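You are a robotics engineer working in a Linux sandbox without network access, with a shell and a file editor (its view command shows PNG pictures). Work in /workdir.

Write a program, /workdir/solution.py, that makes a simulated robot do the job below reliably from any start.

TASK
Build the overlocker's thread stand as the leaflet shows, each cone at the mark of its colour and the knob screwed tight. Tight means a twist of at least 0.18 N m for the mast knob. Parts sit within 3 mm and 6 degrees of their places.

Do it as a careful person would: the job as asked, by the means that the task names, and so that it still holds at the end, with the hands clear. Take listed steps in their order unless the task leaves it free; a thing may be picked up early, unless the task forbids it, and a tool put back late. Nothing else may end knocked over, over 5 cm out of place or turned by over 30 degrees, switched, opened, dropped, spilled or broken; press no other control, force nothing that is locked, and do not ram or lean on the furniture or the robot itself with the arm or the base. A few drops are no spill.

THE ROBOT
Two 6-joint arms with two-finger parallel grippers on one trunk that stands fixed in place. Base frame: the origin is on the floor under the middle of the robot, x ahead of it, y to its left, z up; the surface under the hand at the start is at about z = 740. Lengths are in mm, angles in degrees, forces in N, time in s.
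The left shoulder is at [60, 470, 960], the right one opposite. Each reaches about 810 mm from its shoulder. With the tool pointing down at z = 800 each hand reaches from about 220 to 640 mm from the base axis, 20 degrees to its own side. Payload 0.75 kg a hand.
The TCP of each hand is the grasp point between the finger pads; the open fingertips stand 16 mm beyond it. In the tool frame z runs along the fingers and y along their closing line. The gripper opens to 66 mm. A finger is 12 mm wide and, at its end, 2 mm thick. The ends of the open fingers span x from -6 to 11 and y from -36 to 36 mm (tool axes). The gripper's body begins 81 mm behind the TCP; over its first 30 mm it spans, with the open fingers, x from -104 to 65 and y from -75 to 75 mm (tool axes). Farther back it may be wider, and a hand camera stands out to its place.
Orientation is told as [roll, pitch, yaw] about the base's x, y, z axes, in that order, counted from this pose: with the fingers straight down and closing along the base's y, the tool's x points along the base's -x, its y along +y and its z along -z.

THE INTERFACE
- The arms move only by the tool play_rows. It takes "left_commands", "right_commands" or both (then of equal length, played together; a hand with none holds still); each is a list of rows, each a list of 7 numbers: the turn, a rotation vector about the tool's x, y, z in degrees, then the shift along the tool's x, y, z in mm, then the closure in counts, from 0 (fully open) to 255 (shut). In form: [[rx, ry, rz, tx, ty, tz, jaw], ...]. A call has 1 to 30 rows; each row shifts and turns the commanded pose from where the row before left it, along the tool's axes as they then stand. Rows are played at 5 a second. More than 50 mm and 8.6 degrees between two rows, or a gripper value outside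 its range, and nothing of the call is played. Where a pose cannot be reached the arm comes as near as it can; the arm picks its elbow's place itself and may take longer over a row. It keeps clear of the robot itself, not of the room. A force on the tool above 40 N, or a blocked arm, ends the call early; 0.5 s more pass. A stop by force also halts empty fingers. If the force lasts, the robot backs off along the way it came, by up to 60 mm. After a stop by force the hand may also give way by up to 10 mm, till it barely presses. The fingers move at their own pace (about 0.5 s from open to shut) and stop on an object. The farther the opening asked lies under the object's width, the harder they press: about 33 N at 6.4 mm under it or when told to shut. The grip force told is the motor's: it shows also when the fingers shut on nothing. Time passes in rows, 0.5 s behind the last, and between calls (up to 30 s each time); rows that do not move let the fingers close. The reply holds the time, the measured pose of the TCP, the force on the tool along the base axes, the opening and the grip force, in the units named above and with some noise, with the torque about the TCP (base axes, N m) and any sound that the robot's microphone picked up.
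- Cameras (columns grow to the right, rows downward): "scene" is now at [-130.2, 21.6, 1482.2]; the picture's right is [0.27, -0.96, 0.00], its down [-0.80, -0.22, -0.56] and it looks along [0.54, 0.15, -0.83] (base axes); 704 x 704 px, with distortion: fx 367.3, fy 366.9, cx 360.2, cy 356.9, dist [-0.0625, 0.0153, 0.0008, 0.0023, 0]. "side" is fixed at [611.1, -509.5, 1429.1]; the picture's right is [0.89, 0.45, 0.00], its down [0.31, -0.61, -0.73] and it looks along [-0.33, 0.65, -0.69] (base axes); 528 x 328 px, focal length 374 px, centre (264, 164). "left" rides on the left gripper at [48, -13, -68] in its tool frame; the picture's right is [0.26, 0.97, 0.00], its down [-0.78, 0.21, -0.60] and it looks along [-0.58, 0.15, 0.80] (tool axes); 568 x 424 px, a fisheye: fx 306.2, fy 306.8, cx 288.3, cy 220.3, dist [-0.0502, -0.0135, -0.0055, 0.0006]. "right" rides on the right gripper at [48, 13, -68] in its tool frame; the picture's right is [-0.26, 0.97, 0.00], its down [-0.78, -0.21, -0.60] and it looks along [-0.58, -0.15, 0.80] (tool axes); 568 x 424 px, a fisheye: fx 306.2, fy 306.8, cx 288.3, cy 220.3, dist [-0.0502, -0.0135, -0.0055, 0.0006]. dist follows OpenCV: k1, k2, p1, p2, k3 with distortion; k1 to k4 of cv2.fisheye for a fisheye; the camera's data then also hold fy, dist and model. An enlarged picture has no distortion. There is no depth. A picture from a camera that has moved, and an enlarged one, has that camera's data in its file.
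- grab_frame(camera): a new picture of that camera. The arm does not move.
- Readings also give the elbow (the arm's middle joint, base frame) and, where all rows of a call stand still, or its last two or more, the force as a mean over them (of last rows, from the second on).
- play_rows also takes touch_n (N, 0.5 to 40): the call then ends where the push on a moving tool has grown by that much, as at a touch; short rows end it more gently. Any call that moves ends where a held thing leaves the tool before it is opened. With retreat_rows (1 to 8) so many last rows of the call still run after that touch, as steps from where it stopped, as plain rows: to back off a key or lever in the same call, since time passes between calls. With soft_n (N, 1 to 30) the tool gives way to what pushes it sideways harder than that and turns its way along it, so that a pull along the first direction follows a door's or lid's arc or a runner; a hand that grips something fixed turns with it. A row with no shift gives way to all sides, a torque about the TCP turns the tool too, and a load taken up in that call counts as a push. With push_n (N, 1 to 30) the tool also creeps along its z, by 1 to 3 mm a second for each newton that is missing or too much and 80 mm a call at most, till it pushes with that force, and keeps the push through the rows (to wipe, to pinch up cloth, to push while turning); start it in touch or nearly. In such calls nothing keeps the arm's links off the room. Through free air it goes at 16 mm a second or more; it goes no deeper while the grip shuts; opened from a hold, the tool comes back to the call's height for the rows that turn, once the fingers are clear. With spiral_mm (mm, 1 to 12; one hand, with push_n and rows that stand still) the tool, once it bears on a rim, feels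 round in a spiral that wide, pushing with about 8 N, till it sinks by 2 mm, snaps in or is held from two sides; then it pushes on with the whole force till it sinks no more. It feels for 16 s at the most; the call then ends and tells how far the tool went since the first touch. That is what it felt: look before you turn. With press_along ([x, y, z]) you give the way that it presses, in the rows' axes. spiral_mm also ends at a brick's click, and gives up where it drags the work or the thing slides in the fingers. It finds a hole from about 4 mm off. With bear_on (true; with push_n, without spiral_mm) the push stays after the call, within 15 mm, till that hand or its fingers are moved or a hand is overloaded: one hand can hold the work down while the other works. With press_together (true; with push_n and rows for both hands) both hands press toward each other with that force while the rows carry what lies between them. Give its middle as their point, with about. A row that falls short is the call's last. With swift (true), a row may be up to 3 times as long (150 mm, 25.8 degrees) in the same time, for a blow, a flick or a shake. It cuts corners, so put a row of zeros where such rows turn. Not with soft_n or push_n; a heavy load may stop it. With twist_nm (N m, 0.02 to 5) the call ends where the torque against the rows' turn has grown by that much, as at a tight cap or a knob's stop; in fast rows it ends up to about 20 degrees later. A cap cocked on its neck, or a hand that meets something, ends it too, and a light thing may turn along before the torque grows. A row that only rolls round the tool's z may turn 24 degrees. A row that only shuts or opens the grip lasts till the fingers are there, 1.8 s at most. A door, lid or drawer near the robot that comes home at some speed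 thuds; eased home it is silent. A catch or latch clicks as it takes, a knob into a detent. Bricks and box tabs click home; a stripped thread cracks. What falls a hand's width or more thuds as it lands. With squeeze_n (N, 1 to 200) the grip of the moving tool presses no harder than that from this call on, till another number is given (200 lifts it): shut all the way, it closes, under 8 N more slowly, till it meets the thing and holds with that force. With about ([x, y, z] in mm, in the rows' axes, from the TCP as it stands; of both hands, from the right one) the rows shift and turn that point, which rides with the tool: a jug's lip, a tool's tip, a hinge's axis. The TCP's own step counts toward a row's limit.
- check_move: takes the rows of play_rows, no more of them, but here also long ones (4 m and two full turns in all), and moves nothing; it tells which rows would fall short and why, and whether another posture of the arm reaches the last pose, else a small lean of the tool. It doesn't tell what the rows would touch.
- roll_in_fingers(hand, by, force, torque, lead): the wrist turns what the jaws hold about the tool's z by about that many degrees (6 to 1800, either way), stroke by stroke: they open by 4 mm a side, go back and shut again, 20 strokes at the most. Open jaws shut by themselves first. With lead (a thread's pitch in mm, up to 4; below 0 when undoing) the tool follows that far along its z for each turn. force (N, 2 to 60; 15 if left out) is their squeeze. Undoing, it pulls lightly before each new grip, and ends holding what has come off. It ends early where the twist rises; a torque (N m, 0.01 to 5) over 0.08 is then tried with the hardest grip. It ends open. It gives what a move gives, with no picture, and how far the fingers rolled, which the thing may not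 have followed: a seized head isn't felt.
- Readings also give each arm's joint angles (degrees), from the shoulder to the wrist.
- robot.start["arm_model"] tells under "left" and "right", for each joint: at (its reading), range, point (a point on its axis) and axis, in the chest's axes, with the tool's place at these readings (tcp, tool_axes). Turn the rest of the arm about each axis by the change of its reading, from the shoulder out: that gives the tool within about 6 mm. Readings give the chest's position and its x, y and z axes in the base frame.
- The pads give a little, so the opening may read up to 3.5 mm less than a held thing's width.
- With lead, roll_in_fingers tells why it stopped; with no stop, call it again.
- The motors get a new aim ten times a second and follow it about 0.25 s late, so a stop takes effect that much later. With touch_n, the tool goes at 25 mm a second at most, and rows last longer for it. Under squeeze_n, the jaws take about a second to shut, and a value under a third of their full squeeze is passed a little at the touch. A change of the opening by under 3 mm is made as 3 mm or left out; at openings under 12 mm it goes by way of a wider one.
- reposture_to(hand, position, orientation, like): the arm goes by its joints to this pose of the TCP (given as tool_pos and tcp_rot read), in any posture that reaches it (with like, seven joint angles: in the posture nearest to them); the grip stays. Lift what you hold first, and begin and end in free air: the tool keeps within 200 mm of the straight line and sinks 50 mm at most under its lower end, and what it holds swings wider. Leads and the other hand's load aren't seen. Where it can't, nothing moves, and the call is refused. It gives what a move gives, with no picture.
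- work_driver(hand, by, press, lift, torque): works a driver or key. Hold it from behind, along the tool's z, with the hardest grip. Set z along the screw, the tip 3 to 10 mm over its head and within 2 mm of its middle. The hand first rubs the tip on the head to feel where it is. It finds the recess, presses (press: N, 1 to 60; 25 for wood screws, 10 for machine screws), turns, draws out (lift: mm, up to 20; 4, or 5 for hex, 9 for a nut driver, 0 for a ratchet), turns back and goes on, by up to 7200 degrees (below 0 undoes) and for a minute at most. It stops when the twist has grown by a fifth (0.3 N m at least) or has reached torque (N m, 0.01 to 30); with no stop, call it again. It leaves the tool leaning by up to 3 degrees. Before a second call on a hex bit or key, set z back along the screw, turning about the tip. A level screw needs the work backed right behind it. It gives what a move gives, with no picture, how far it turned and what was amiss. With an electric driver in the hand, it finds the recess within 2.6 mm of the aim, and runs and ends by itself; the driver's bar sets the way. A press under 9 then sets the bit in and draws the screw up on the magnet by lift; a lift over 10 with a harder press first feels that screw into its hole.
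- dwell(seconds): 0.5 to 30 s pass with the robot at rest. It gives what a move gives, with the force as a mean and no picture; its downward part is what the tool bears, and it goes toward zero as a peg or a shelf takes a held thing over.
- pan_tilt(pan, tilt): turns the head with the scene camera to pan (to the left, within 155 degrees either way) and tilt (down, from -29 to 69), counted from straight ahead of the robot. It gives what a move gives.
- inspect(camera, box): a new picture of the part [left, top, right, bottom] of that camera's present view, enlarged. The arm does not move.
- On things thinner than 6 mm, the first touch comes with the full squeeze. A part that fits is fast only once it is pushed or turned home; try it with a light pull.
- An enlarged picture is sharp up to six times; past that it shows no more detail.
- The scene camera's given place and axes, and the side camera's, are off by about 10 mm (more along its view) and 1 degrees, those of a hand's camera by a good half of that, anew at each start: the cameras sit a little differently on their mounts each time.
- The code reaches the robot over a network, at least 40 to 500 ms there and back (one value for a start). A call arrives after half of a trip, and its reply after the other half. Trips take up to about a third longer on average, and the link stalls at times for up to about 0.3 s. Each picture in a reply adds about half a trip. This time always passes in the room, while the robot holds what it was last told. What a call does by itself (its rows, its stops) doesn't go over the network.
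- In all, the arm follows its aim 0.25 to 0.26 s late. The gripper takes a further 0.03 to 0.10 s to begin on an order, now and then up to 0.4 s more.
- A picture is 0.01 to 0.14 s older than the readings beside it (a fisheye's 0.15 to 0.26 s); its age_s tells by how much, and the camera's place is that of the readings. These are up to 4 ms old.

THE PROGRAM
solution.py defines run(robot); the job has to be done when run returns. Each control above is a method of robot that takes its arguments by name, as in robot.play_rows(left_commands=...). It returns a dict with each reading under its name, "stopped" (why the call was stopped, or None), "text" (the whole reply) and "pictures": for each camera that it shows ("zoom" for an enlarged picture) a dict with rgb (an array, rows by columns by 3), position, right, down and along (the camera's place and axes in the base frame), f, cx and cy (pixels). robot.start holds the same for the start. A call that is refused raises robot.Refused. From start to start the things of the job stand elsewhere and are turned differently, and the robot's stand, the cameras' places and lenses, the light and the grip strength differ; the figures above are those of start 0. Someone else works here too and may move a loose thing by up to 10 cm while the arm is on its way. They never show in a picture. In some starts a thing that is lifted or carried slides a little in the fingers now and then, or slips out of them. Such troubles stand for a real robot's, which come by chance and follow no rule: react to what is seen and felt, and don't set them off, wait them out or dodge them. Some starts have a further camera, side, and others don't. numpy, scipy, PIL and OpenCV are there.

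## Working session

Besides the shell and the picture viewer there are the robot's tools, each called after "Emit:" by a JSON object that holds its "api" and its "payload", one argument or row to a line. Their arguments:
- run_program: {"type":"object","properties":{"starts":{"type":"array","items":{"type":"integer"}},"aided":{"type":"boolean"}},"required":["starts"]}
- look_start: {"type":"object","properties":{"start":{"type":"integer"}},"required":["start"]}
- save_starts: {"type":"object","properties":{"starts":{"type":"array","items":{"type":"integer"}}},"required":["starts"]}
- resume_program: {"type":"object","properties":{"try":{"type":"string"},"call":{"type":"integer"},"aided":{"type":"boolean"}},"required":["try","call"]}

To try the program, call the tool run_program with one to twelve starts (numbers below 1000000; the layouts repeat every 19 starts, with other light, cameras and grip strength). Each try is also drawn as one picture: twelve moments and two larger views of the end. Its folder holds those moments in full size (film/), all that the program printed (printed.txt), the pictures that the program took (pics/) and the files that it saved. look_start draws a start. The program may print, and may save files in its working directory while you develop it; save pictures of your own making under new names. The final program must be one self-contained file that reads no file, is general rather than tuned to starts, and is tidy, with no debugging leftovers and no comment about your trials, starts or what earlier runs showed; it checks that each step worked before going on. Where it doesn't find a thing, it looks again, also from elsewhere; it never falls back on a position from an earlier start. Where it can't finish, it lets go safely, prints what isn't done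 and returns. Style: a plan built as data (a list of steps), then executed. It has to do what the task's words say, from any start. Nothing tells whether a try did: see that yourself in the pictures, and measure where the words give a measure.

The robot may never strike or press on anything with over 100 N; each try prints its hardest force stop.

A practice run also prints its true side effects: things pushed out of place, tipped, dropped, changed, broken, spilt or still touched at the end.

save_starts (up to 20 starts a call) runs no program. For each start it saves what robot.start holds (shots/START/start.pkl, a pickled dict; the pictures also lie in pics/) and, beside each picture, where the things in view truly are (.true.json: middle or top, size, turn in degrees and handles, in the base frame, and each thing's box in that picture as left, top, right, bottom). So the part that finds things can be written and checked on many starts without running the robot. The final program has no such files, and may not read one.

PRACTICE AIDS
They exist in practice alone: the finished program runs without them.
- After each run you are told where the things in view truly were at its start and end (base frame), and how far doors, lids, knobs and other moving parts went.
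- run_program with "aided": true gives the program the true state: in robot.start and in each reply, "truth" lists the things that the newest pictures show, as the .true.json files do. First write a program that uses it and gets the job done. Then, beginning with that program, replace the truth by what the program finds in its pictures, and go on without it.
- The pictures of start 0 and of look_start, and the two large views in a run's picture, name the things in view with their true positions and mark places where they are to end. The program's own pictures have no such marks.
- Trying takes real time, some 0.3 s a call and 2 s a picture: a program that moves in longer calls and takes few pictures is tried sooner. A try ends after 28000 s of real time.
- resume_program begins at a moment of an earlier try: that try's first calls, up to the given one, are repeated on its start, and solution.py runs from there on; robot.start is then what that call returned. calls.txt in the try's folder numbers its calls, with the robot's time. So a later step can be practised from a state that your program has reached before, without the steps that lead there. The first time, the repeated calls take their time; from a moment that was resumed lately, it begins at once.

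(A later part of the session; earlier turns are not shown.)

```bash
cd /workdir; cat src/b_vision.py src/e_calib.py src/f_scene.py
```

```text
# ---------------------------------------------------------------- pictures

BRIGHT, DARK, ANY = np.full(3, 1 / 3), np.full(3, -1 / 3), np.zeros(3)


class View:
    """A picture with its lens, its camera's pose and what hides things in it."""

    def __init__(self, picture, correction=np.eye(4)):
        self.rgb = cv2.GaussianBlur(np.asarray(picture["rgb"], np.float32), (0, 0), 0.7)
        self.height, self.width = self.rgb.shape[:2]
        axes = np.array([picture["right"], picture["down"], picture["along"]], float).T
        self.told = pose(rot(rotvec(axes)), picture["position"])
        self.T = correction @ self.told
        self.f = np.array([picture["f"], picture.get("fy", picture["f"])], float)
        self.centre = np.array([picture["cx"], picture["cy"]], float) - 0.5
        self.k = np.array(picture.get("dist", np.zeros(5)), float)
        self.fisheye = picture.get("model") == "fisheye"
        self.grain = max(0.4, float(np.median(np.abs(self.rgb[::4, 2:] - self.rgb[::4, :-2]))) / 2)
        self.softened = {}
        self.uncover()

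    @property
    def eye(self):
        return self.T[:3, 3]

    def project(self, points):
        x, y, z = np.moveaxis(at(inv(self.T), points), -1, 0)
        k = self.k
        if self.fisheye:
            r = np.maximum(np.hypot(x, y), 1e-9)
            t = np.minimum(np.arctan2(r, z), 1.4)
            gain = t * np.polyval([*k[::-1], 1], t * t) / r
            u, v = x * gain, y * gain
        else:
            x, y = np.clip([x, y] / np.maximum(z, 1e-3), -4, 4)
            r2 = x * x + y * y
            gain = 1 + r2 * (k[0] + r2 * (k[1] + r2 * k[4]))
            u = x * gain + 2 * k[2] * x * y + k[3] * (r2 + 2 * x * x)
            v = y * gain + 2 * k[3] * x * y + k[2] * (r2 + 2 * y * y)
        return np.stack([u, v], -1) * self.f + self.centre

    def on_level(self, pixels, z):
        """Where the rays through these pixels meet the level z."""
        flat = (np.asarray(pixels, float).reshape(-1, 1, 2) - self.centre) / self.f
        undistort = cv2.fisheye.undistortPoints if self.fisheye else cv2.undistortPoints
        rays = np.c_[undistort(flat, np.eye(3), self.k)[:, 0], np.ones(len(flat))] @ self.T[:3, :3].T
        return self.eye + rays * (z - self.eye[2]) / np.minimum(rays[:, 2:], -1e-3)

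    def scale(self, point):
        """Pixels to the millimetre at a point."""
        return self.f[0] / size(point - self.eye)

    def sample(self, pixels, image=None):
        """The picture's values at a row or a grid of pixels."""
        places = np.asarray(pixels, np.float32)
        values = cv2.remap(self.rgb if image is None else image, places if places.ndim == 3 else places[None],
                           None, cv2.INTER_LINEAR, borderMode=cv2.BORDER_REPLICATE)
        return values if places.ndim == 3 else values[0]

    def soft(self, blur):
        if blur not in self.softened:
            self.softened[blur] = cv2.GaussianBlur(self.rgb, (0, 0), blur)
        return self.softened[blur]

    def silhouette(self, points, margin=0):
        mask = np.zeros(self.depth.shape, np.uint8)
        points = points[at(inv(self.T), points)[:, 2] > 5]
        if len(points):
            hull = cv2.convexHull(self.project(points).round().astype(np.int32))
            cv2.polylines(cv2.fillConvexPoly(mask, hull, 1), [hull], True, 1, 2 * margin + 1)
        return mask > 0

    def uncover(self):
        self.depth = np.full((self.height, self.width), np.inf, np.float32)
        if self.fisheye:
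            v, u = np.ogrid[:self.height, :self.width]
            self.depth[np.hypot(u - self.centre[0], v - self.centre[1]) > 0.96 * self.f[0]] = 0

    def cover(self, points, distance=None, margin=3):
        """Notes that the hull of these points hides what lies behind it."""
        mask = self.silhouette(points, margin)
        distance = size(points.mean(0) - self.eye) if distance is None else distance
        self.depth[mask] = np.minimum(self.depth[mask], distance)

    def shows(self, points, margin=3):
        pixels = self.project(points)
        inner = np.clip(pixels, margin, [self.width - 1 - margin, self.height - 1 - margin])
        depth = self.depth[inner[..., 1].astype(int), inner[..., 0].astype(int)]
        return (pixels == inner).all(-1) & (np.linalg.norm(points - self.eye, axis=-1) < depth)

    def normals(self, points, tangents):
        """Where outline points lie in the picture, and the direction to their left there."""
        pixels = self.project(points)
        along = unit(self.project(points + 0.2 * tangents) - pixels)
        return pixels, np.stack([along[..., 1], -along[..., 0]], -1)

    def edges(self, pixels, normals, contrast, reach):
        """The offset of the best edge within reach along each normal, and how far to trust it."""
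        step = max(0.5, reach / 20)
        offsets = np.arange(-reach - 2 * step, reach + 2.1 * step, step)
        across = pixels[:, None] + normals[:, None] * offsets[None, :, None]
        along = normals[:, None, ::-1] * [1.2, -1.2]
        profile = sum(self.sample(across + k * along) for k in (-1, 0, 1)) / 3
        response = strength((profile[:, 2:] - profile[:, :-2]) / (2 * step), contrast[:, None])
        before, here, after = response[:, :-2], response[:, 1:-1], response[:, 2:]
        offsets = offsets[2:-2]
        merit = np.sqrt(np.maximum(here, 0)) * np.exp(-0.5 * (offsets / reach) ** 2)
        merit *= (here >= before) & (here >= after)
        best = np.arange(len(pixels)), merit.argmax(1)
        bend = np.minimum(before[best] - 2 * here[best] + after[best], -1e-6)
        exact = offsets[best[1]] + step * np.clip(0.5 * (before[best] - after[best]) / bend, -1, 1)
        return exact, np.clip((here[best] / self.grain - 2) / 6, 0, 1) * (merit[best] > 0)


def strength(slope, contrast):
    """How strongly a change of colour has the expected contrast, or any if none is expected."""
    return np.where(contrast.any(-1), (slope * contrast).sum(-1), np.linalg.norm(slope, axis=-1) / 1.7)


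# An outline is an array with a row for each point: its place, its tangent, and the weights
# of red, green and blue by which the picture is brighter to its left than to its right.

def outline(points, tangents, contrast):
    return np.c_[points, np.broadcast_to(tangents, points.shape), np.broadcast_to(contrast, points.shape)]


def line(a, b, count, contrast=ANY, margin=0.1):
    a, b = np.array(a, float), np.array(b, float)
    shares = np.linspace(margin, 1 - margin, count)[:, None]
    return outline(a + (b - a) * shares, unit(b - a), contrast)


def ring(count, start=0, sweep=360):
    a = np.radians(start + sweep * (np.arange(count) + 0.5) / max(count, 1))
    return np.c_[np.cos(a), np.sin(a), np.zeros(count)]


def arc(centre, radius, count, contrast=ANY, start=0, sweep=360):
    radial = ring(count, start, sweep)
    return outline(np.asarray(centre) + radius * radial, np.cross(Z, radial), contrast)


def rectangle(centre, half, counts, contrast=ANY, radius=0, corner_count=0):
    """A level rectangle with round corners; counts are the points along its x and y sides."""
    pieces = []
    for quarter, signs in enumerate([(1, 1), (-1, 1), (-1, -1), (1, -1)]):
        corner = centre + np.r_[np.multiply(signs, np.subtract(half, radius)), 0]
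        side = quarter % 2
        start = corner + radius * level(90 * quarter + 90)
        end = start + 2 * (half[side] - radius) * level(90 * quarter + 180)
        pieces += [line(start, end, counts[side], contrast),
                   arc(corner, radius, corner_count, contrast, 90 * quarter, 90)]
    return np.vstack(pieces)


def flanks(eye, centre, lower, upper, count, contrast=ANY):
    """The two silhouette lines of an upright frustum between two (height, radius) pairs."""
    (z0, r0), (z1, r1) = lower, upper
    e = eye - centre
    cosine = (r0 + (r1 - r0) * (e[2] - z0) / (z1 - z0)) / max(size(e[:2]), 1e-6)
    if abs(cosine) >= 0.98:
        return np.zeros((0, 9))
    pieces = []
    for sign in (1, -1):
        radial = level(heading(e) + sign * np.degrees(np.arccos(cosine)))
        ends = [centre + r0 * radial + z0 * Z, centre + r1 * radial + z1 * Z]
        pieces.append(line(*ends[::sign], count, contrast))
    return np.vstack(pieces)


@dataclass
class Fit:
    T: np.ndarray
    score: float = 0.0
    count: int = 0
    information: np.ndarray = None

    def good(self, score=0.55, count=20):
        return self.score >= score and self.count >= count


def fit(views, shape, T, spread, reach, pivot=None, noise=0.5):
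    """Moves a thing from the pose T until its outline lies on the edges in the views.

    shape gives the outline for an eye in the thing's own frame. spread is how far the pose
    may be off (three turns, three shifts) in the axes of pivot, by default the thing's own.
    Edges are sought within reach pixels at first, and then ever nearer.
    """
    pivot = T if pivot is None else pivot
    local = inv(pivot) @ T
    prior = np.diag(1 / np.square(spread))
    x, information, score, count = np.zeros(6), np.zeros((6, 6)), 0.0, 0
    for reach in np.geomspace(reach, 4 * noise, 3 + int(2.5 * np.log(max(1, reach / 4 / noise)))):
        now, matches = pivot @ nudge(x) @ local, []
        for view in views:
            rows = shape(at(inv(now), view.eye))
            rows = rows[view.shows(at(now, rows[:, :3]))]
            if len(rows):
                pixels, normals = view.normals(at(now, rows[:, :3]), rows[:, 3:6] @ now[:3, :3].T)
                offsets, weight = view.edges(pixels, normals, rows[:, 6:], reach)
                matches.append((view, rows[:, :3], pixels + normals * offsets[:, None], normals, weight))
        if not matches:
            return Fit(T)
        weight = np.concatenate([match[4] for match in matches])

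        def misses(x):
            moved = pivot @ nudge(x) @ local
            return np.concatenate([((view.project(at(moved, points)) - pixels) * normals).sum(1)
                                   for view, points, pixels, normals, _ in matches])

        miss, J = jacobian(misses, x)
        for _ in range(4):
            trust = weight / (1 + (4 * miss / reach) ** 2) / (reach / 2) ** 2
            information = J.T @ (J * trust[:, None])
            step = -np.linalg.solve(information + prior, J.T @ (trust * miss) + prior @ x)
            x, miss = x + step, miss + J @ step
        score, count = float(np.mean((np.abs(miss) < 2.5 * noise) & (weight > 0.1))), len(miss)
    return Fit(pivot @ nudge(x) @ local, score, count, information)


def best_shift(view, shape, T, shifts, blur=1.5):
    """Of the pose T moved by each of the shifts, the one whose outline meets most edges."""
    rows = shape(at(inv(T), view.eye))
    if not len(rows):
        return Fit(T)
    points = at(T, rows[:, :3])
    normals = blur * view.normals(points, rows[:, 3:6] @ T[:3, :3].T)[1]
    points = points + shifts[:, None]
    pixels, shown = view.project(points), view.shows(points)
    slope = view.sample(pixels + normals, view.soft(blur)) - view.sample(pixels - normals, view.soft(blur))
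    merit = np.where(shown, np.tanh(strength(slope, rows[:, 6:]) / 16), 0.15).mean(1)
    best = merit.argmax()
    return Fit(shift(shifts[best]) @ T, float(merit[best]), int(shown[best].sum()))


# ---------------------------------------------------------------- calibration

def top_view(view, z, corner, shape, step, image=None):
    """The picture as it lies on the level z, and the places of its cells."""
    cells = np.moveaxis(np.mgrid[:shape[0], :shape[1]], 0, -1) * step + corner
    places = np.concatenate([cells, np.full(cells.shape[:2] + (1,), z)], -1)
    return view.sample(view.project(places), image), places


def hue_and_chroma(rgb):
    hsv = cv2.cvtColor(np.asarray(rgb, np.float32).reshape(1, -1, 3), cv2.COLOR_RGB2HSV)[0]
    return hsv[:, 0].reshape(rgb.shape[:-1]), hsv[:, 1].reshape(rgb.shape[:-1])


def white_of(view, stand):
    """The colour that the stand's white base has in this picture."""
    points = at(stand, grid((-20, 35), span(140, 10), (0,)))
    points = points[view.shows(points)]
    return np.percentile(view.sample(view.project(points)), 65, axis=0) if len(points) > 8 else None


def find_stand(view):
    """The stand's pose and the colours of its marks, from its row of four marks; or None."""
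    picture, places = top_view(view, STAND_HEIGHT, np.array([150, -500]), (300, 600), 2.0)
    chroma = hue_and_chroma(picture / np.median(picture, axis=(0, 1)))[1] * view.shows(places)
    marked = cv2.GaussianBlur(cv2.morphologyEx(chroma, cv2.MORPH_TOPHAT, np.ones((11, 11))), (0, 0), 2)
    marked *= cv2.GaussianBlur(picture.mean(2), (0, 0), 7)
    gaps = np.convolve(SPINDLES, [0.5, 0.5], "valid")
    options = []
    for yaw in range(-90, 90, 2):
        moved = [cv2.warpAffine(marked, np.c_[np.eye(2), -y / 2 * level(yaw + 90)[1::-1]], marked.shape[::-1])
                 for y in (*SPINDLES, *gaps)]
        merit = np.min(moved[:4], axis=0) - np.max(moved[4:], axis=0)
        options.append((merit.max(), yaw, places.reshape(-1, 3)[merit.argmax()]))
    _, yaw, middle = max(options, key=lambda option: option[0])
    found = []
    for turn in (yaw, yaw + 180):
        T = pose(rot(turn * Z), middle - MARKS[0, 0] * level(turn))
        white = white_of(view, T)
        if white is None:
            continue
        hues = hue_and_chroma(view.sample(view.project(at(T, MARKS))) / white)[0]
        colours = [min(HUES, key=lambda name: abs(wrap(hue - HUES[name]))) for hue in hues]
        result = fit([view], lambda eye: stand_outline(eye, colours), T, (1.5, 1.5, 3, 8, 8, 15), 6)
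        if result.good(0.45) and len(set(colours)) == 4:
            found.append((result.score, result.T, colours))
    return max(found, key=lambda option: option[0])[1:] if found else None


class Calibration:
    """Finds the stand's pose, the arms' joint offsets and the hand cameras' mounts together."""

    SPREAD = np.r_[2, 15, 15, 4, np.tile([0.7, 0.7, 1, 2, 2, 4, 0.6, 0.6, 0.6, 6, 6, 6], 2)]
    WOBBLE = np.diag(np.square([0.08, 0.08, 0.08, 0.25, 0.25, 0.25]))

    def __init__(self, arms, seen):
        self.arms = arms
        self.guess = pose(rot(heading(seen[:, 0]) * Z), [*seen[:2, 3], STAND_HEIGHT])
        self.stand = self.guess
        self.x = np.zeros(len(self.SPREAD))
        self.sightings = []

    def unpack(self, x):
        return self.guess @ nudge(np.r_[0, 0, x[:4]]), x[4:10], x[10:]

    def columns(self, arm):
        first = 4 + 12 * self.arms.index(arm)
        return np.r_[:4, first:first + 12]

    def add(self, arm, q, camera, information):
        """Takes in a camera pose measured against the stand, or against the fingers if q is None."""
        weight = np.linalg.solve(np.eye(6) + information @ self.WOBBLE, information)
        self.sightings.append((arm, q, camera, weight))
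        del self.sightings[24:-16]
        for _ in range(4):
            normal, slope = np.diag(1 / self.SPREAD ** 2), self.x / self.SPREAD ** 2
            for sighting in self.sightings:
                columns = self.columns(sighting[0])
                miss, J = jacobian(lambda x: self.miss(x, *sighting[:3]), self.x[columns])
                weight = sighting[3] / (1 + miss @ sighting[3] @ miss / 40)
                normal[np.ix_(columns, columns)] += J.T @ weight @ J
                slope[columns] += J.T @ weight @ miss
            step = np.linalg.solve(normal, slope)
            self.x = self.x - step
            if np.abs(step).max() < 0.1:
                break
        for each in self.arms:
            self.stand, each.offsets, mount = self.unpack(self.x[self.columns(each)])
            each.mount = each.told_mount @ nudge(mount)

    def miss(self, x, arm, q, camera):
        stand, offsets, mount = self.unpack(x)
        mount = arm.told_mount @ nudge(mount)
        return gap(camera, mount if q is None else inv(stand) @ arm.fk(q + offsets) @ mount)


# ---------------------------------------------------------------- the scene

FAR = 40.0


class Scene:
    """Where the stand and the parts are, and how much room that leaves."""

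    def __init__(self, stand, colours):
        self.stand, self.colours, self.parts = stand, colours, []

    def move_to(self, stand):
        """Takes a better estimate of the stand's pose; the parts go along."""
        for part in self.known():
            part.T = stand @ inv(self.stand) @ part.T
        self.stand = stand

    def fixtures(self):
        return [(POSTS, self.stand), (RESTS, self.stand), (WALL, self.stand),
                (LEAFLET, self.stand @ LEAFLET_POSE), (PLATFORM, np.eye(4))]

    def known(self, but=None):
        return [part for part in self.parts if part.T is not None and not part.holder and part is not but]

    def things(self, but=None):
        return self.fixtures() + [(part.shape, part.T) for part in self.known(but)]

    def ground(self):
        return [(GROUND, self.stand)]


def room(balls, things):
    """How far each set of balls (x, y, z, radius) keeps off the things, up to FAR."""
    centres, radii = balls[..., :3], balls[..., 3]
    least = np.full(radii.shape, FAR)
    low, high = centres.reshape(-1, 3).min(0), centres.reshape(-1, 3).max(0)
    for shape, T in things:
        middle = at(T, shape.middle)
        if size(middle - np.clip(middle, low, high)) < size(shape.half) + radii.max() + FAR:
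            local = at(inv(T), centres)
            near = (np.abs(local - shape.middle) - shape.half).max(-1) < radii + FAR
            least[near] = np.minimum(least[near], shape.distance(local[near]) - radii[near])
    return least.min(-1)


def tool_turn(yaw, tilt=0):
    """The tool pointing down, turned by yaw and leant about its closing line, away from its camera."""
    return rot(yaw * Z) @ rot((180 - tilt) * Y)


def strain(arm, q):
    """How awkward a posture is."""
    return (max(0, 55 - q[2]) / 12) ** 2 + (max(0, 40 - q[4]) / 12) ** 2 + (q[3] / 80) ** 2 + (q[5] / 150) ** 2


def raised(arm, q, lift):
    """The posture with the tool as it is but higher, and drawn in as far as the reach needs."""
    _, wrist, T = arm.skeleton(q)
    reach = wrist + lift * Z - arm.shoulder
    reach[:2] *= min(1, np.sqrt(max(570 ** 2 - reach[2] ** 2, 1)) / size(reach[:2]))
    higher = arm.ik(shift(arm.shoulder + reach - wrist) @ T)
    return higher if higher is not None and np.abs(higher - q).max() < 90 else q - [0, lift / 8, 0, 0, 0, 0]


def route(scene, arm, goal, margin=20.0):
    """The lowest way to a posture, as a list of postures, that keeps clear of everything."""
    gripper, things = gripper_balls(max(arm.width, arm.opening)), scene.things() + scene.ground()
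    if arm.load:
        gripper = np.vstack([gripper, as_balls(at(arm.load.held, arm.load.shape.skin))])

    def clear(postures):
        return room(np.array([arm.balls(q, gripper) for q in postures]), things).min()

    start = arm.joints
    need = min(margin, clear([start, goal]) - 2)
    ways = []
    for first, second in sorted(product((0, 35, 70, 120, 180, 250), repeat=2), key=sum):
        stops = [start] + [raised(arm, q, lift) for q, lift in ((start, first), (goal, second)) if lift] + [goal]
        ways.append((min(clear(arm.sweep(a, b, 14)) for a, b in zip(stops, stops[1:])), stops))
        if ways[-1][0] >= need:
            break
    free, stops = max(ways, key=lambda way: way[0])
    if free < min(need, 5):
        raise Setback(f"the {arm.side} arm has no clear way")
    return stops[1:]


def vantage(scene, arm, target, distance, tried=(), floor=0):
    """A posture from which the hand's camera sees a point, turned unlike those tried; or None."""
    sight = arm.mount[:3, :3] @ unit([0, -0.27, 1])
    gripper, things = gripper_balls(OPEN), scene.things() + scene.ground()
    options = []
    for yaw, tilt in grid(range(0, 360, 20), (-25, -10, 5, 20, 35)):
        R = tool_turn(yaw, tilt)
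        T = pose(R, target - R @ (distance * sight + arm.mount[:3, 3]))
        q = arm.ik(T)
        if q is not None and T[2, 3] > floor:
            alike = sum(6 * np.exp(-(size(gap(T, arm.fk(other))[:3]) / 55) ** 2) for other in tried)
            travel = np.abs(q - arm.joints).max() / 120
            options.append((strain(arm, q) + (angle(R @ sight, -Z) / 28) ** 2 + alike + travel, q))
    for _, q in sorted(options, key=lambda option: option[0]):
        if room(arm.balls(q, gripper), things) > 25:
            return q
    return None
```

```bash
cd /workdir; cat src/g_parts.py src/h_cell.py
```

```text
# ---------------------------------------------------------------- the parts

def grip(height, depth, tilt, offset=3.5):
    """The tool's pose on a part: its fingertips depth beyond the point at this height on the axis."""
    R = tool_turn(0, tilt)
    return pose(R, height * Z - R @ [offset, 0, 16 - depth])


def grips(holds, tilts, offset=3.5):
    return [grip(height, depth, tilt, offset) for (height, depth), tilt in product(holds, tilts)]


def both(*tilts):
    return [0] + [sign * tilt for tilt in tilts for sign in (1, -1)]


@dataclass(eq=False)
class Kind:
    """What a part looks like and how it is handled."""

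    name: str
    shape: object
    paint: np.ndarray
    leans: tuple
    grips: list
    turns: tuple
    squeeze: float
    colour: str = None

    def width(self, held):
        """How wide the part is between the fingertips."""
        if isinstance(self.shape, Prism):
            return 2 * self.shape.half[0]
        return 2 * self.shape.radius_at(np.clip(at(inv(held), 12 * Z)[2], 2, self.shape.height - 2))

    def outline_in_hand(self, held, opening):
        """The outline as the fingers leave it: foam is squashed to their opening."""
        give = max(0, 1 - opening / self.width(held)) if self.shape is PAD else 0
        squash = np.eye(9)
        squash[:6, :6] -= give * np.kron(np.eye(2), np.outer(held[1, :3], held[1, :3]))
        return lambda eye: self.shape.outline(eye) @ squash


SIGHT = 450.0
ALL_ROUND = tuple(range(0, 360, 15))
PADS = Kind("foam pad", PAD, DARK, (0,), [grip(1.6 + 0.08 * abs(tilt), 0, tilt) for tilt in both(10, 20, 30, 40, 50)],
            ALL_ROUND, 4)
INSERTS = Kind("centring insert", INSERT, BRIGHT, (0, 96, 180),
               grips([(19, 7)], both(10, 20, 30, 45, 60)), ALL_ROUND, 20)
CONES = {colour: Kind(colour + " cone", cone_shape(tint), tint, (0, 96.5),
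                      grips([(66, 7)], both(12, 25)) + grips([(54, 8)], both(40, 55, 70, 85)[1:]),
                      ALL_ROUND, 30, colour) for colour, tint in TINTS.items()}
MASTS = Kind("mast", MAST, ANY, (90,), grips([(148, 4), (128, 4)], (-60, -50, -70, -80, -90)), (0, 90, 180, 270), 200)
BARS = Kind("guide bar", BAR, DARK, (0,), [pose(rot(90 * Z)) @ each for each in grips([(6, 4)], both(12, 24, 36))],
            (0, 180), 200)
KNOBS = Kind("knob", KNOB, TINTS["red"], (0, 90, 180), grips([(12, 8)], (0,), 0), ALL_ROUND, 20, "red")


@dataclass(eq=False)
class Part:
    """A part at the pose T, which sure pictures in a row have borne out, or held by an arm."""

    kind: Kind
    T: np.ndarray = None
    sure: int = 0
    placed: bool = False
    holder: Arm = None
    held: np.ndarray = None

    @property
    def shape(self):
        return self.kind.shape

    @property
    def middle(self):
        return at(self.T, self.shape.middle)


def ground_level(scene, points, supports=GROUND):
    """The height of the table, the board, the base or a rest under each point."""
    local = at(inv(scene.stand), points)[..., None, :2]
    centres, halves = supports.boxes[:, 0], supports.boxes[:, 1]
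    over = (np.abs(local - centres[:, :2]) < halves[:, :2]).all(-1)
    return scene.stand[2, 3] + np.where(over, (centres + halves)[:, 2], TABLE_TOP).max(-1)


def laid(scene, shape, R, middle):
    """The pose of a part, turned by R, that rests on the ground under this middle."""
    T = pose(R, middle - R @ shape.middle)
    points = at(T, shape.hull)
    return shift((ground_level(scene, points) - points[:, 2]).max() * Z) @ T


def straddles(scene, shape, T):
    """Whether a part lies over an edge of the ground."""
    return np.ptp(ground_level(scene, at(T, shape.hull))) > 0


def on_table(scene, points):
    x, y, _ = np.moveaxis(at(inv(scene.stand), points), -1, 0)
    return (x > -280) & (x < np.where(np.abs(y) < 235, 135, 330)) & (np.abs(y) < 590)


def looks_like(view, white, kind, T):
    """Whether the picture has the part's colour where the part would be."""
    points = at(T, kind.shape.hull)
    points = points.mean(0) + 0.8 * (points - points.mean(0))
    inside = view.silhouette(points) & (view.depth > size(points.mean(0) - view.eye) - kind.shape.height / 2)
    around = view.silhouette(at(T, kind.shape.hull), 9) & ~view.silhouette(at(T, kind.shape.hull), 3)
    if inside.sum() < 30 or not around.any():
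        return False
    hue, chroma = hue_and_chroma(view.rgb[inside] / white)
    if kind.colour:
        return np.mean((np.abs(wrap(hue - HUES[kind.colour])) < 24) & (chroma > 0.15)) > 0.25
    grey = np.median(view.rgb[inside].mean(1))
    if kind.paint is DARK:
        return np.median(chroma) < 0.3 and grey < 0.8 * np.percentile(view.rgb[around].mean(1), 70)
    return np.median(chroma) < 0.3 and grey > 0.35 * np.percentile(view.rgb[::4, ::4], 90)


def fit_resting(scene, view, kind, T, doubt, loose=False):
    """Fits a part that rests near the pose T, at most doubt off it."""
    middle = at(T, kind.shape.middle)
    lean, rise = (12, 4) if loose or straddles(scene, kind.shape, T) else (1.5, 1.5)
    noise = max(0.8 if isinstance(kind.shape, Prism) else 0.5, 0.25 * view.scale(middle))
    return fit([view], kind.shape.outline, T, (lean, lean, 10, doubt, doubt, rise),
               max(3.5, doubt * view.scale(middle)), shift(middle), noise)


def overhead(scene, view, height, step):
    """The table from above at a height over the board, the places of its cells, and which of them count."""
    corner = scene.stand[:2, 3] - [290, 600]
    picture, places = top_view(view, scene.stand[2, 3] + BOARD_TOP + height, corner,
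                               (int(630 / step), int(1200 / step)), step)
    near = np.linalg.norm(places - view.eye, axis=-1) < SIGHT
    return picture, places, view.shows(places) & on_table(scene, places) & near


def blob_guesses(scene, view, kind):
    """For each spot that stands out in a round part's colour, the ways in which the part may rest there."""
    shape = kind.shape
    picture, places, valid = overhead(scene, view, min(0.8 * shape.height, 35), 3.0)
    stain, weight = np.log(picture + 8) @ kind.paint.astype(np.float32), valid.astype(np.float32)
    narrow, wide = [cv2.GaussianBlur(stain * weight, (0, 0), blur) / (cv2.GaussianBlur(weight, (0, 0), blur) + 1e-3)
                    for blur in (shape.radius / 7, shape.radius / 2)]
    response = (narrow - wide) * cv2.erode(weight, np.ones((5, 5)))
    peaks = (response > (0.07 if kind.colour else 0.04)) & (response == cv2.dilate(response, np.ones((11, 11))))
    for place in places[peaks][np.argsort(-response[peaks])][:4 if kind.colour else 14]:
        guesses = []
        for lean in kind.leans:
            height = shape.radius if lean % 180 else 0.75 * shape.height
            middle = view.on_level(view.project(place), ground_level(scene, place) + height)[0]
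            turns = [rot(yaw * Z) @ rot(lean * Y) for yaw in (ALL_ROUND if lean % 180 else (0,))]
            if not lean and straddles(scene, shape, shift(middle)):
                turns += [rot(16 * scene.stand[:3, :3] @ level(yaw)) for yaw in (0, 90, 180, 270)]
            reach, step = (12 + shape.height / 3.5, 3) if not lean % 180 else (6 + shape.height / 8, 3)
            guesses += [(laid(scene, shape, R, middle), grid(*[span(reach, step)] * 2, (0,))) for R in turns]
        yield guesses


def line_guesses(scene, view, kind):
    """For each pair of rests and each long straight edge, the ways in which a long part may lie there."""
    lying, flips = (rot(90 * Y), (0, 180)) if kind.leans[0] else (rot(90 * Z), (0,))
    for x in np.unique(RESTS.boxes[:, 0, 0]):
        turns = [rot((90 + flip) * Z) @ lying for flip in flips]
        yield [(scene.stand @ pose(R, (x, 0, RESTS.height + 6) - R @ kind.shape.middle),
                grid(span(10, 2), span(15, 3), (0,))) for R in turns]
    picture, places, valid = overhead(scene, view, 18, 1.0)
    grey = np.clip(picture.mean(2) * 150 / np.median(view.rgb), 0, 255).astype(np.uint8)
    found = cv2.createLineSegmentDetector(quant=1.0).detect(grey)[0]
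    ends = [] if found is None else np.clip(found.reshape(-1, 2, 2), 0, np.subtract(grey.shape[::-1], 1))
    lines = [(b - a, (a + b).astype(int) // 2) for a, b in ends if 30 < size(b - a) < 290]
    lines = [(way, cell) for way, cell in lines if valid[cell[1], cell[0]]]
    for way, cell in sorted(lines, key=lambda found: -size(found[0]))[:24]:
        reach = kind.shape.half.max() - size(way) / 2 + 12
        turns = [rot((heading(way[::-1]) + flip) * Z) for flip in flips]
        yield [(shift(rise * Z) @ laid(scene, kind.shape, R @ lying, places[cell[1], cell[0]]),
                grid(span(max(reach, 12), 3), span(16, 2), (0,)) @ R.T) for R in turns for rise in (0, 10)]


def supported(scene, shape, T):
    """Whether a part in this pose touches the ground or the rests, without sinking into them."""
    points = at(T, shape.hull)
    under = np.maximum(ground_level(scene, points), ground_level(scene, points, RESTS))
    return abs((points[:, 2] - under).min()) < 5


def merit(seen):
    """How far a sighting is to be believed; a part with a short outline or on its side less so."""
    return seen.score + 0.03 * seen.T[2, 2] - 2 / max(seen.count, 1)


def vacant(scene, shape, T):
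    """Whether a part in this pose would keep out of the things that are known."""
    points = at(T, shape.middle + 0.9 * (shape.skin - shape.middle))
    things = scene.fixtures() + [(part.shape, part.T) for part in scene.known() if part.sure]
    return room(as_balls(points), things) > -2.5


def search(scene, view, white, kind):
    """The parts of a kind that a view shows and that are not yet known, best first."""
    found = []
    for guesses in (blob_guesses if isinstance(kind.shape, Lathe) else line_guesses)(scene, view, kind):
        rough = sorted((best_shift(view, kind.shape.outline, T, shifts) for T, shifts in guesses), key=merit)
        rough = [guess for guess in rough if guess.score > 0.2 and supported(scene, kind.shape, guess.T)]
        found += [fit_resting(scene, view, kind, guess.T, 4) for guess in rough[-3:]]
    for seen in sorted(found, key=merit, reverse=True):
        astray = kind is MASTS and room(as_balls(at(seen.T, kind.shape.skin)), [(RESTS, scene.stand)]) > 3
        if (merit(seen) > 0.8 + 0.07 * astray and whole(view, kind, seen) and vacant(scene, kind.shape, seen.T)
                and looks_like(view, white, kind, seen.T)):
            yield seen


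def whole(view, kind, seen, share=0.7):
    """Whether most of the part's outline is in sight."""
    return seen.count >= share * len(kind.shape.outline(at(inv(seen.T), view.eye)))


# ---------------------------------------------------------------- looking and moving

OVERHEAD = 905.0
SAG = np.array([0.3, 0.3, 0.3, 1.2, 1.2, 1.2])
SIDES = {"left": 1, "right": -1}
SURVEY = ((-140, 0), (-110, -290), (30, -330), (-90, 260), (30, 300), (-70, 460), (150, 430),
          (-170, -180), (-60, -470), (40, 0), (150, -400), (-190, 380))


class Cell:
    """The robot at the table: it moves its arms clear of things and keeps the scene up to date."""

    def __init__(self, robot):
        self.robot = robot
        self.arms = [Arm(robot, side) for side in SIDES]
        self.whites = {}
        self.scene = self.calibration = None

    def park(self, arm):
        place = arm.shoulder + [270, -20 * SIDES[arm.side], 110]
        goal = arm.ik(pose(tool_turn(0), place))
        if np.abs(goal - arm.joints).max() > 3:
            self.travel(arm, goal)

    def travel(self, arm, goal, opening=None):
        if arm.lost:
            arm.find_aim()
        stops = route(self.scene, arm, goal) if self.scene else [goal]
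        path = [q for a, b in zip([arm.joints] + stops, stops) for q in arm.sweep(a, b)]
        if arm.follow(path, opening, learn=False):
            raise Setback(f"the {arm.side} arm was stopped on its way")

    def move(self, arm, goal, opening=None):
        """Takes an arm to a posture, with the other one out of its way."""
        self.park(self.arms[arm is self.arms[0]])
        self.travel(arm, goal, opening)

    def picture(self, arm, box=None):
        """A picture from a hand's camera, or an enlarged part of it, in its true place."""
        if box is None:
            picture = self.robot.grab_frame(camera=arm.side)["pictures"][arm.side]
        else:
            picture = self.robot.inspect(camera=arm.side, box=box)["pictures"]["zoom"]
        view = View(picture, arm.correction)
        if box is None:
            arm.q = arm.ik(view.told @ inv(arm.told_mount), strict=False)
        return view

    def mask(self, arm, view, but=None):
        """Notes in a view what the fingers, the platform and the other parts hide."""
        view.uncover()
        for side in (1, -1):
            view.cover(at(arm.T, finger_points(arm.width, side)), 0, int(view.f[0] / 80))
        if but is not None and but.holder:
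            return
        if arm.load:
            view.cover(at(arm.T @ arm.load.held, arm.load.shape.hull), 0, 8)
        edge = PLATFORM.middle + PLATFORM.half * [1, 0, 1]
        for y in span(560, 80):
            view.cover(edge + grid((-150, -50, 0), (y - 40, y, y + 40), (-30, 0)), size(edge + y * Y - view.eye) - 40)
        for part in self.scene.known(but):
            if part.sure:
                view.cover(at(part.T, part.shape.hull))

    def stand_shape(self, eye):
        return stand_outline(eye, self.scene.colours)

    def find_stand(self):
        """Looks for the stand with the head, turning it until the stand shows."""
        found = find_stand(View(self.robot.start["pictures"]["scene"]))
        for pan in (20, 0, 40, -20):
            if found:
                break
            for arm in self.arms:
                self.park(arm)
            self.robot.pan_tilt(pan=pan, tilt=52)
            found = find_stand(View(self.robot.grab_frame(camera="scene")["pictures"]["scene"]))
        if not found:
            raise Setback("the stand is not in sight")
        self.calibration = Calibration(self.arms, found[0])
        self.scene = Scene(self.calibration.stand, found[1])

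    def sight_fingers(self, arm):
        """Measures where a hand's camera sits, from the fingers in its picture."""
        view = self.picture(arm)
        view.T = arm.mount

        def shape(_):
            return finger_outline(arm.width)

        rough = best_shift(view, shape, np.eye(4), grid(span(13.5, 1.5), span(12, 1.5), span(18, 2)))
        seen = fit([view], shape, rough.T, (0.6, 0.6, 0.6, 4, 4, 4), 5, view.T)
        if seen.good(0.7, 30):
            self.calibration.add(arm, None, inv(seen.T) @ view.T, seen.information)
        return seen.good(0.7, 30)

    def sight_stand(self, arm, view, doubt=1.0):
        """Improves the calibration from the stand in a hand's picture, and sets the scene as it shows there."""
        self.scene.move_to(self.calibration.stand)
        self.mask(arm, view)
        T = self.scene.stand
        if doubt > 10:
            found = find_stand(view)
            T = found[0] if found else best_shift(view, self.stand_shape, T, grid(*[span(40, 2)] * 2, (0,)), 3).T
        spread = min(doubt, 8) * np.array([0.25, 0.25, 0.35, 1, 1, 1])
        seen = fit([view], self.stand_shape, T, 3 * spread, 3 + 1.4 * min(doubt, 8), view.T)
        if not (seen.good(0.6, 70) or doubt <= 1 and seen.good(0.78)):
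            return False
        camera = inv(seen.T) @ view.T
        self.calibration.add(arm, arm.q, camera, seen.information)
        view.T = arm.correction @ view.told
        rest = gap(inv(self.calibration.stand) @ view.T, camera)
        rest = np.linalg.solve(seen.information + np.diag(1 / SAG ** 2), seen.information @ rest)
        self.scene.move_to(view.T @ nudge(-rest) @ inv(view.T) @ self.calibration.stand)
        if self.whites.get(arm) is None:
            self.whites[arm] = white_of(view, self.scene.stand)
        return True

    def calibrate(self, arm, count):
        """Looks at the fingers and the stand from several postures, until the arm is calibrated."""
        tried, fingers, sightings = [], 0, 0
        while (sightings < count or fingers < 2) and len(tried) < count + 5:
            target = at(self.scene.stand, (-20, 0 if arm.side == "left" else -80, 0))
            goal = vantage(self.scene, arm, target, 290 if arm.side == "left" else 380, tried, OVERHEAD)
            if goal is None:
                break
            tried.append(goal)
            self.move(arm, goal, (44, OPEN)[fingers > 0])
            arm.rest()
            if fingers < 2:
                fingers += self.sight_fingers(arm)
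            sightings += self.sight_stand(arm, self.picture(arm), (40, 6, 3)[min(sightings, 2)])
        if sightings < 2 or not fingers:
            raise Setback(f"the {arm.side} hand's camera could not be calibrated")

    def prepare(self, kinds):
        """Finds the stand and calibrates both arms on it; the parts of these kinds are then to be found."""
        for attempts_left in (2, 1, 0):
            try:
                self.find_stand()
                for arm, count in zip(self.arms, (6, 3)):
                    self.calibrate(arm, count)
                self.scene.parts = [Part(kind) for kind in kinds]
                return
            except Setback:
                if not attempts_left:
                    raise

    def observe(self, arm, target=None):
        """Takes a picture and brings the places of the loose parts up to date with it."""
        scene, view = self.scene, self.picture(arm)
        self.sight_stand(arm, view)
        for part in scene.known():
            if not part.placed and size(part.middle - view.eye) < SIGHT:
                self.follow_part(arm, view, part, part is target)
        for kind in dict.fromkeys(part.kind for part in scene.parts):
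            missing = [part for part in scene.parts if part.kind is kind and not part.sure]
            if missing:
                self.mask(arm, view)
                for _, seen in zip(missing, search(scene, view, self.whites[arm], kind)):
                    middle = at(seen.T, kind.shape.middle)
                    part = min((part for part in missing if not part.sure),
                               key=lambda part: np.inf if part.T is None else size(middle - part.middle))
                    part.T, part.sure = seen.T, 1
        return view

    def follow_part(self, arm, view, part, aimed):
        """Fits a known part anew if enough of it is in sight, and notes if it has gone."""
        self.mask(arm, view, part)
        best = 0
        for loose in (False, True):
            seen = fit_resting(self.scene, view, part.kind, part.T, 5 + 3 * loose, loose)
            if not whole(view, part.kind, seen, 0.35 if aimed else 0.75):
                return
            if part.kind is MASTS:
                other = fit_resting(self.scene, view, MASTS, turned(seen.T, rot(180 * Z), part.middle), 5, loose)
                seen = other if other.good(seen.score + 0.08, 0.8 * seen.count) else seen
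            alike = part.sure > 1 and seen.good(0.8) or looks_like(view, self.whites[arm], part.kind, seen.T)
            if seen.good(0.62 if aimed else 0.78) and alike:
                part.T, part.sure = seen.T, part.sure + 1
                return
            best = max(best, seen.score)
        if aimed or part.sure < 2 or best < 0.5:
            part.sure = 0

    def look_at(self, target, distance, tried):
        """Brings a hand's camera over a point, turned unlike the postures tried; None if none can."""
        for arm in sorted(self.arms, key=lambda arm: size(target - arm.shoulder) - 60 * SIDES[arm.side]):
            goal = vantage(self.scene, arm, target, distance, tried, OVERHEAD)
            if goal is not None:
                tried.append(goal)
                self.move(arm, goal, OPEN)
                arm.rest()
                return arm
        tried.append(self.arms[0].joints)
        return None

    def survey(self):
        """Looks at the parts that are in doubt, and all over the table, until each has been seen twice."""
        parts, visits = self.scene.parts, defaultdict(list)
        spots = [(spot, at(self.scene.stand, (*spot, BOARD_TOP)), 0.5) for spot in SURVEY]
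        for _ in range(45):
            if all(part.sure > 1 for part in parts):
                return
            wanted = [(part, part.middle, part.sure) for part in self.scene.known() if part.sure < 2]
            wanted += [] if all(part.sure for part in parts) else spots
            key, target, _ = min(wanted, key=lambda want: want[2] + 2 * len(visits[want[0]]))
            arm = self.look_at(target, max(210, 290 - 35 * len(visits[key])), visits[key])
            if arm:
                self.observe(arm)
            for part in parts:
                if part.sure == 1 and len(visits[part]) > 2:
                    part.T, part.sure, visits[part] = None, 0, []
        raise Setback("not found: " + ", ".join(part.kind.name for part in parts if part.sure < 2))
```

```bash
cd /workdir; cat src/i_handling.py
```

```text
# ---------------------------------------------------------------- handling the parts

BACK = 70.0
FINGERTIPS = np.array([3.5, 0, 12])


@dataclass
class Hold:
    """A way for a hand to be on a part: the tool's pose in the part's frame."""

    cost: float
    grip: np.ndarray = None


def opening_for(kind, grip, taking):
    return min(OPEN, kind.width(inv(grip)) + (18 if taking else 10))


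def best_hold(scene, arm, part, T, grip, rise, taking=False):
    """The best turn of a grip about the axis of a part at T, from where it is to go up by rise."""
    gripper, things = gripper_balls(opening_for(part.kind, grip, taking)), scene.things(part)
    steps = [shift(-back * Z) for back in (0, 12, 24, 45, BACK)[:5 if taking else 3]]
    options = []
    for turn in part.kind.turns:
        turned_grip = pose(rot(turn * Z)) @ grip
        tool = T @ turned_grip
        if tool[2, 2] < 0.05 and abs(tool[2, 1]) < 0.45:
            poses = [tool @ step for step in steps] + [shift(share * rise * Z) @ tool for share in (0.2, 0.5, 1)]
            qs = [arm.ik(poses[k]) for k in (0, len(steps) - 1, -1)]
            if all(q is not None for q in qs) and np.ptp(qs, axis=0).max() < 60:
                options.append((max(strain(arm, q) for q in qs) + 3 * abs(tool[2, 1]), turned_grip, poses))
    best = Hold(np.inf)
    for cost, turned_grip, poses in sorted(options, key=lambda option: option[0]):
        if cost + 14 / FAR >= best.cost:
            break
        balls = np.array([np.c_[at(each, gripper[:, :3]), gripper[:, 3]] for each in poses])
        free = room(balls, things).min()
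        if free > 2 and cost + 14 / free < best.cost and room(balls[0], scene.ground()) > (-5 if part.holder else 0.2):
            best = Hold(cost + 14 / free, turned_grip)
    return best


def carry_plan(scene, arms, part, T, goal, rise):
    """The cost, the arm and the grip by which a part at T best gets to the goal in one go; or None."""
    plans = []
    for arm, (rank, grip) in product(arms, enumerate(part.kind.grips)):
        cost = 0.15 * rank
        if not plans or cost < min(plans, key=lambda plan: plan[0])[0]:
            take = best_hold(scene, arm, part, T, grip, 35, True)
            if take.grip is not None:
                cost += take.cost + best_hold(scene, arm, part, goal, grip, rise).cost
                if cost < np.inf:
                    plans.append((cost, arm, take.grip))
    return min(plans, key=lambda plan: plan[0], default=None)


def free_spots(scene, part, near):
    """Places on the bare board or table with room for a part, the handiest first."""
    radius = part.shape.half.max()
    spots = at(scene.stand, grid(np.arange(-195, 150, 15), span(520, 15), (0,)))
    spots[:, 2] = ground_level(scene, spots)
    rims = spots[:, None] + (radius + 2) * ring(12)
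    spots = spots[(np.ptp(ground_level(scene, rims), axis=1) == 0) & on_table(scene, spots)
                  & (spots[:, 2] < scene.stand[2, 3] - 5)]
    column = np.c_[np.outer((5, 25, 60, 90), Z), np.full(4, radius)]
    free = room(as_balls(spots)[:, None] + column, scene.things(part))
    return spots[free > 12][np.argsort(near(spots[free > 12]) + 300 / free[free > 12])]


class Handler:
    """Takes parts up, carries them, and puts them down or into their places."""

    def __init__(self, cell):
        self.cell, self.scene, self.arms = cell, cell.scene, cell.arms

    def plan(self, part, goal, rise):
        """The arm and the grip for the next leg, and its end if that is not the goal; empty if none will do."""
        scene = self.scene
        direct = carry_plan(scene, self.arms, part, part.T, goal, rise)
        best = (direct[0], *direct[1:], None) if direct else (np.inf,)
        if best[0] > 9:
            for via in self.stopovers(part, goal):
                second = carry_plan(scene, self.arms, part, via, goal, rise)
                first = second and carry_plan(scene, self.arms, part, part.T, via, 35)
                if first and max(first[0], second[0]) + 3 < best[0]:
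                    best = (max(first[0], second[0]) + 3, *first[1:], via)
                    if best[0] < 11:
                        break
        return best[1:]

    def stopovers(self, part, goal):
        """Poses in which a part may be put down on its way, to be taken anew."""
        giver, taker = [min(self.arms, key=lambda arm: size(point - arm.shoulder)) for point in (part.middle, goal[:3, 3])]

        def near(spots):
            reaches = [np.linalg.norm((spots - arm.shoulder)[:, :2], axis=1) for arm in (giver, taker)]
            return np.maximum(np.max(reaches, axis=0), 420) + 0.1 * np.linalg.norm(spots - part.middle, axis=1)

        chosen = []
        for spot in free_spots(self.scene, part, near):
            if all(size(spot - other) > 35 for other in chosen) and len(chosen) < 8:
                chosen.append(spot)
                inward = rot(heading(taker.shoulder - spot) * Z)
                for lean in part.kind.leans[:1 + (angle(part.T[:3, 2], Z) > 45)]:
                    yield laid(self.scene, part.shape, inward @ rot(lean * Y), spot)

    def pick(self, arm, part, grip):
        """Takes a part up; False if it turns out to lie otherwise than planned."""
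        cell, kind = self.cell, part.kind
        planned = part.T @ grip
        cell.move(arm, arm.ik(planned @ shift(-BACK * Z), strict=False), OPEN)
        arm.rest()
        cell.observe(arm, part)
        tool = part.T @ grip
        change, opening = gap(planned, tool), opening_for(kind, grip, True)
        balls = np.array([arm.balls(arm.ik(tool @ shift(-back * Z), strict=False), gripper_balls(opening))
                          for back in (0, 15, 35)])
        blocked = room(balls, self.scene.things(part)).min() < -1
        if not part.sure or blocked or size(change[:3]) > 7 or size(change[3:]) > 6:
            return False
        arm.rest(opening)
        self.carry(arm, tool @ shift(-14 * Z), 20)
        arm.settle(tool @ shift(-10 * Z), 1.5, 2, slack=2)
        self.carry(arm, tool, 5)
        if arm.settle(tool, 1.5, 2) > 4:
            raise Setback(f"the fingers did not get round the {kind.name}")
        self.take(arm, part, kind.squeeze)
        return True

    def take(self, arm, part, squeeze):
        """Shuts the fingers on a part, which centres it between them."""
        arm.rest(0, 3, squeeze_n=squeeze)
        kind, held = part.kind, inv(arm.T) @ part.T
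        if not 0.7 * kind.width(held) < arm.width < kind.width(held) + 4:
            part.sure = 0
            raise Setback(f"the fingers missed the {kind.name}")
        between_fingers = at(held, at(inv(held), FINGERTIPS)[2] * Z)
        if isinstance(part.shape, Prism):
            face = held[:3, np.abs(held[1, :3]).argmax()]
            held = turned(held, swing(face, np.sign(face[1]) * Y), between_fingers)
        part.holder, part.held, arm.load = arm, shift(-between_fingers[1] * Y) @ held, part

    def carry(self, arm, tool, step, free=True):
        """Moves the tool straight; only a move through free air tells of the joints' friction."""
        if arm.slide(tool, step, learn=free):
            raise Setback(f"the {arm.side} arm was stopped")

    def holds(self, arm):
        """Whether the arm still has its load; if not, the part counts as lost."""
        part = arm.load
        if part and arm.width < 0.6 * part.kind.width(part.held):
            self.let_go(arm)
            part.sure = 0
        return arm.load is not None

    def let_go(self, arm):
        part = arm.load
        part.T, part.holder, arm.load = arm.T @ part.held, None, None

    def measure(self, arm):
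        """Measures how the part sits in the hand, and improves the calibration on the stand."""
        cell, part = self.cell, arm.load
        view = cell.picture(arm)
        cell.mask(arm, view, part)
        tool, shape = arm.T, part.kind.outline_in_hand(part.held, arm.width)
        pivot, expected = tool @ shift(FINGERTIPS), tool @ part.held
        seen = fit([view], shape, expected, (0.7, 0.7, 0.7, 1.5, 0.7, 1.5), 10, pivot, 0.7)
        sightings = [(merit(seen) + 0.06, seen)]
        for turn, slid in [(0, 2)] + [(turn, 11) for turn in both(10, 20, 32)]:
            guess = turned(expected, rot(turn * tool[:3, 1]), pivot[:3, 3])
            shifts = grid(span(slid, 1), (0,), span(slid, 1)) @ tool[:3, :3].T
            guess = best_shift(view, shape, guess, shifts, 2.5).T
            seen = fit([view], shape, guess, (2, 6, 2, 3, 1, 3), 12, pivot, 0.7)
            sightings.append((merit(seen) - 0.005 * size(gap(inv(pivot) @ expected, inv(pivot) @ seen.T)), seen))
            if max(belief for belief, _ in sightings) > 0.66:
                break
        belief, seen = max(sightings, key=lambda sighting: sighting[0])
        if belief < 0.4 or not self.holds(arm):
            raise Setback(f"the {part.kind.name} does not show in the hand")
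        part.held = inv(tool) @ seen.T
        cell.sight_stand(arm, view)
        return view

    def lined_up(self, arm, goal):
        """The tool's pose that has the part at the goal, with the least turn."""
        part = arm.load
        now = arm.T @ part.held
        R = swing(now[:3, 2], goal[:3, 2]) @ now[:3, :3]
        if isinstance(part.shape, Prism):
            period = 360 / len(part.kind.turns)
            R = rot(-wrap(heading(goal[:3, :3].T @ R[:, 0]), period) * goal[:3, 2]) @ R
        return pose(R, goal[:3, 3]) @ inv(part.held)

    def hover(self, arm, place, rise):
        """Carries the part to rise over its place, and measures it there."""
        part = arm.load
        for _ in range(3):
            held = part.held
            hold = best_hold(self.scene, arm, part, place(), inv(held), rise)
            if hold.grip is None:
                raise Setback(f"the {part.kind.name} sits badly in the hand")
            self.cell.move(arm, arm.ik(shift(rise * Z) @ place() @ hold.grip))
            arm.rest()
            self.measure(arm)
            if size(gap(held, part.held)[:3]) < 6:
                return

    def set_down(self, arm, T):
        """Puts the part down on the table in this pose."""
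        local = inv(self.scene.stand) @ T
        self.hover(arm, lambda: self.scene.stand @ local, 35)
        self.seat(arm, self.lined_up(arm, self.scene.stand @ local))
        self.release(arm)

    def put_away(self, arm):
        """Puts the part back where it lay, or on a free spot, if need be turned as it now is."""
        part = arm.load
        now = arm.T @ part.held
        spots = [part.T, *self.stopovers(part, now)]
        spots += [laid(self.scene, part.shape, now[:3, :3], at(T, part.shape.middle)) for T in spots]
        for T in spots:
            if best_hold(self.scene, arm, part, T, inv(part.held), 35).grip is not None:
                with suppress(Setback):
                    return self.set_down(arm, T)
                if not self.holds(arm):
                    return
        raise Setback(f"there is no place to put the {part.kind.name} down")

    def seat(self, arm, tool):
        """Lowers the load, the last of the way slowly, until it bears on what is under it."""
        if arm.T[2, 3] > tool[2, 3] + 12:
            self.carry(arm, shift(8 * Z) @ tool, 12)
        self.carry(arm, shift(-1.5 * Z) @ tool, 4, free=False)

    def release(self, arm):
        part = arm.load
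        arm.rest(opening_for(part.kind, inv(part.held), False), 2)
        self.let_go(arm)
        self.withdraw(arm)

    def lower_until_touch(self, arm):
        path = arm.straight(shift((self.scene.stand[2, 3] + TABLE_TOP - arm.T[2, 3]) * Z) @ arm.T, 4)
        if path:
            arm.follow(path, learn=False, touch_n=8)

    def back_off(self, arm):
        """Opens an empty hand and draws it back, if it is close to anything."""
        balls = arm.balls(arm.joints, gripper_balls(arm.width))
        if room(balls, self.scene.things() + self.scene.ground()) < 20:
            arm.rest(max(arm.opening, min(OPEN, arm.width + 12)), 2)
            self.withdraw(arm)

    def withdraw(self, arm):
        tool = arm.T
        for back, step in ((20, 8), (BACK, 25), (45, 25)):
            if arm.ik(tool @ shift(-back * Z)) is not None and gap(tool, arm.T)[5] > 10 - back:
                arm.slide(tool @ shift(-back * Z), step, learn=False)

    def mate(self, arm, place, depth, test):
        """Lowers the part test mm into its place, which is depth deep, trying anew where it catches."""
        part = arm.load
        self.hover(arm, place, depth + 14)
        for offset in [np.zeros(3)] * 2 + list(1.3 * ring(6)[[0, 3, 1, 4, 2, 5]]) + list(2.4 * ring(6)):
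            tool = shift(offset) @ self.lined_up(arm, place())
            self.carry(arm, shift((depth + 7) * Z) @ tool, 6)
            self.carry(arm, shift((depth + 4) * Z) @ tool, 6)
            arm.settle(shift((depth + 3) * Z) @ tool, 0.8, 3, part.held[:3, 3], slack=3)
            self.carry(arm, shift((depth - test) * Z) @ tool, 3, free=False)
            self.measure(arm)
            if (inv(place()) @ arm.T @ part.held)[2, 3] < depth - test + 3:
                return
            self.carry(arm, shift((depth + 12) * Z) @ self.lined_up(arm, place()), 8, free=False)
            arm.rest()
            self.measure(arm)
        raise Setback(f"the {part.kind.name} does not go in")
```

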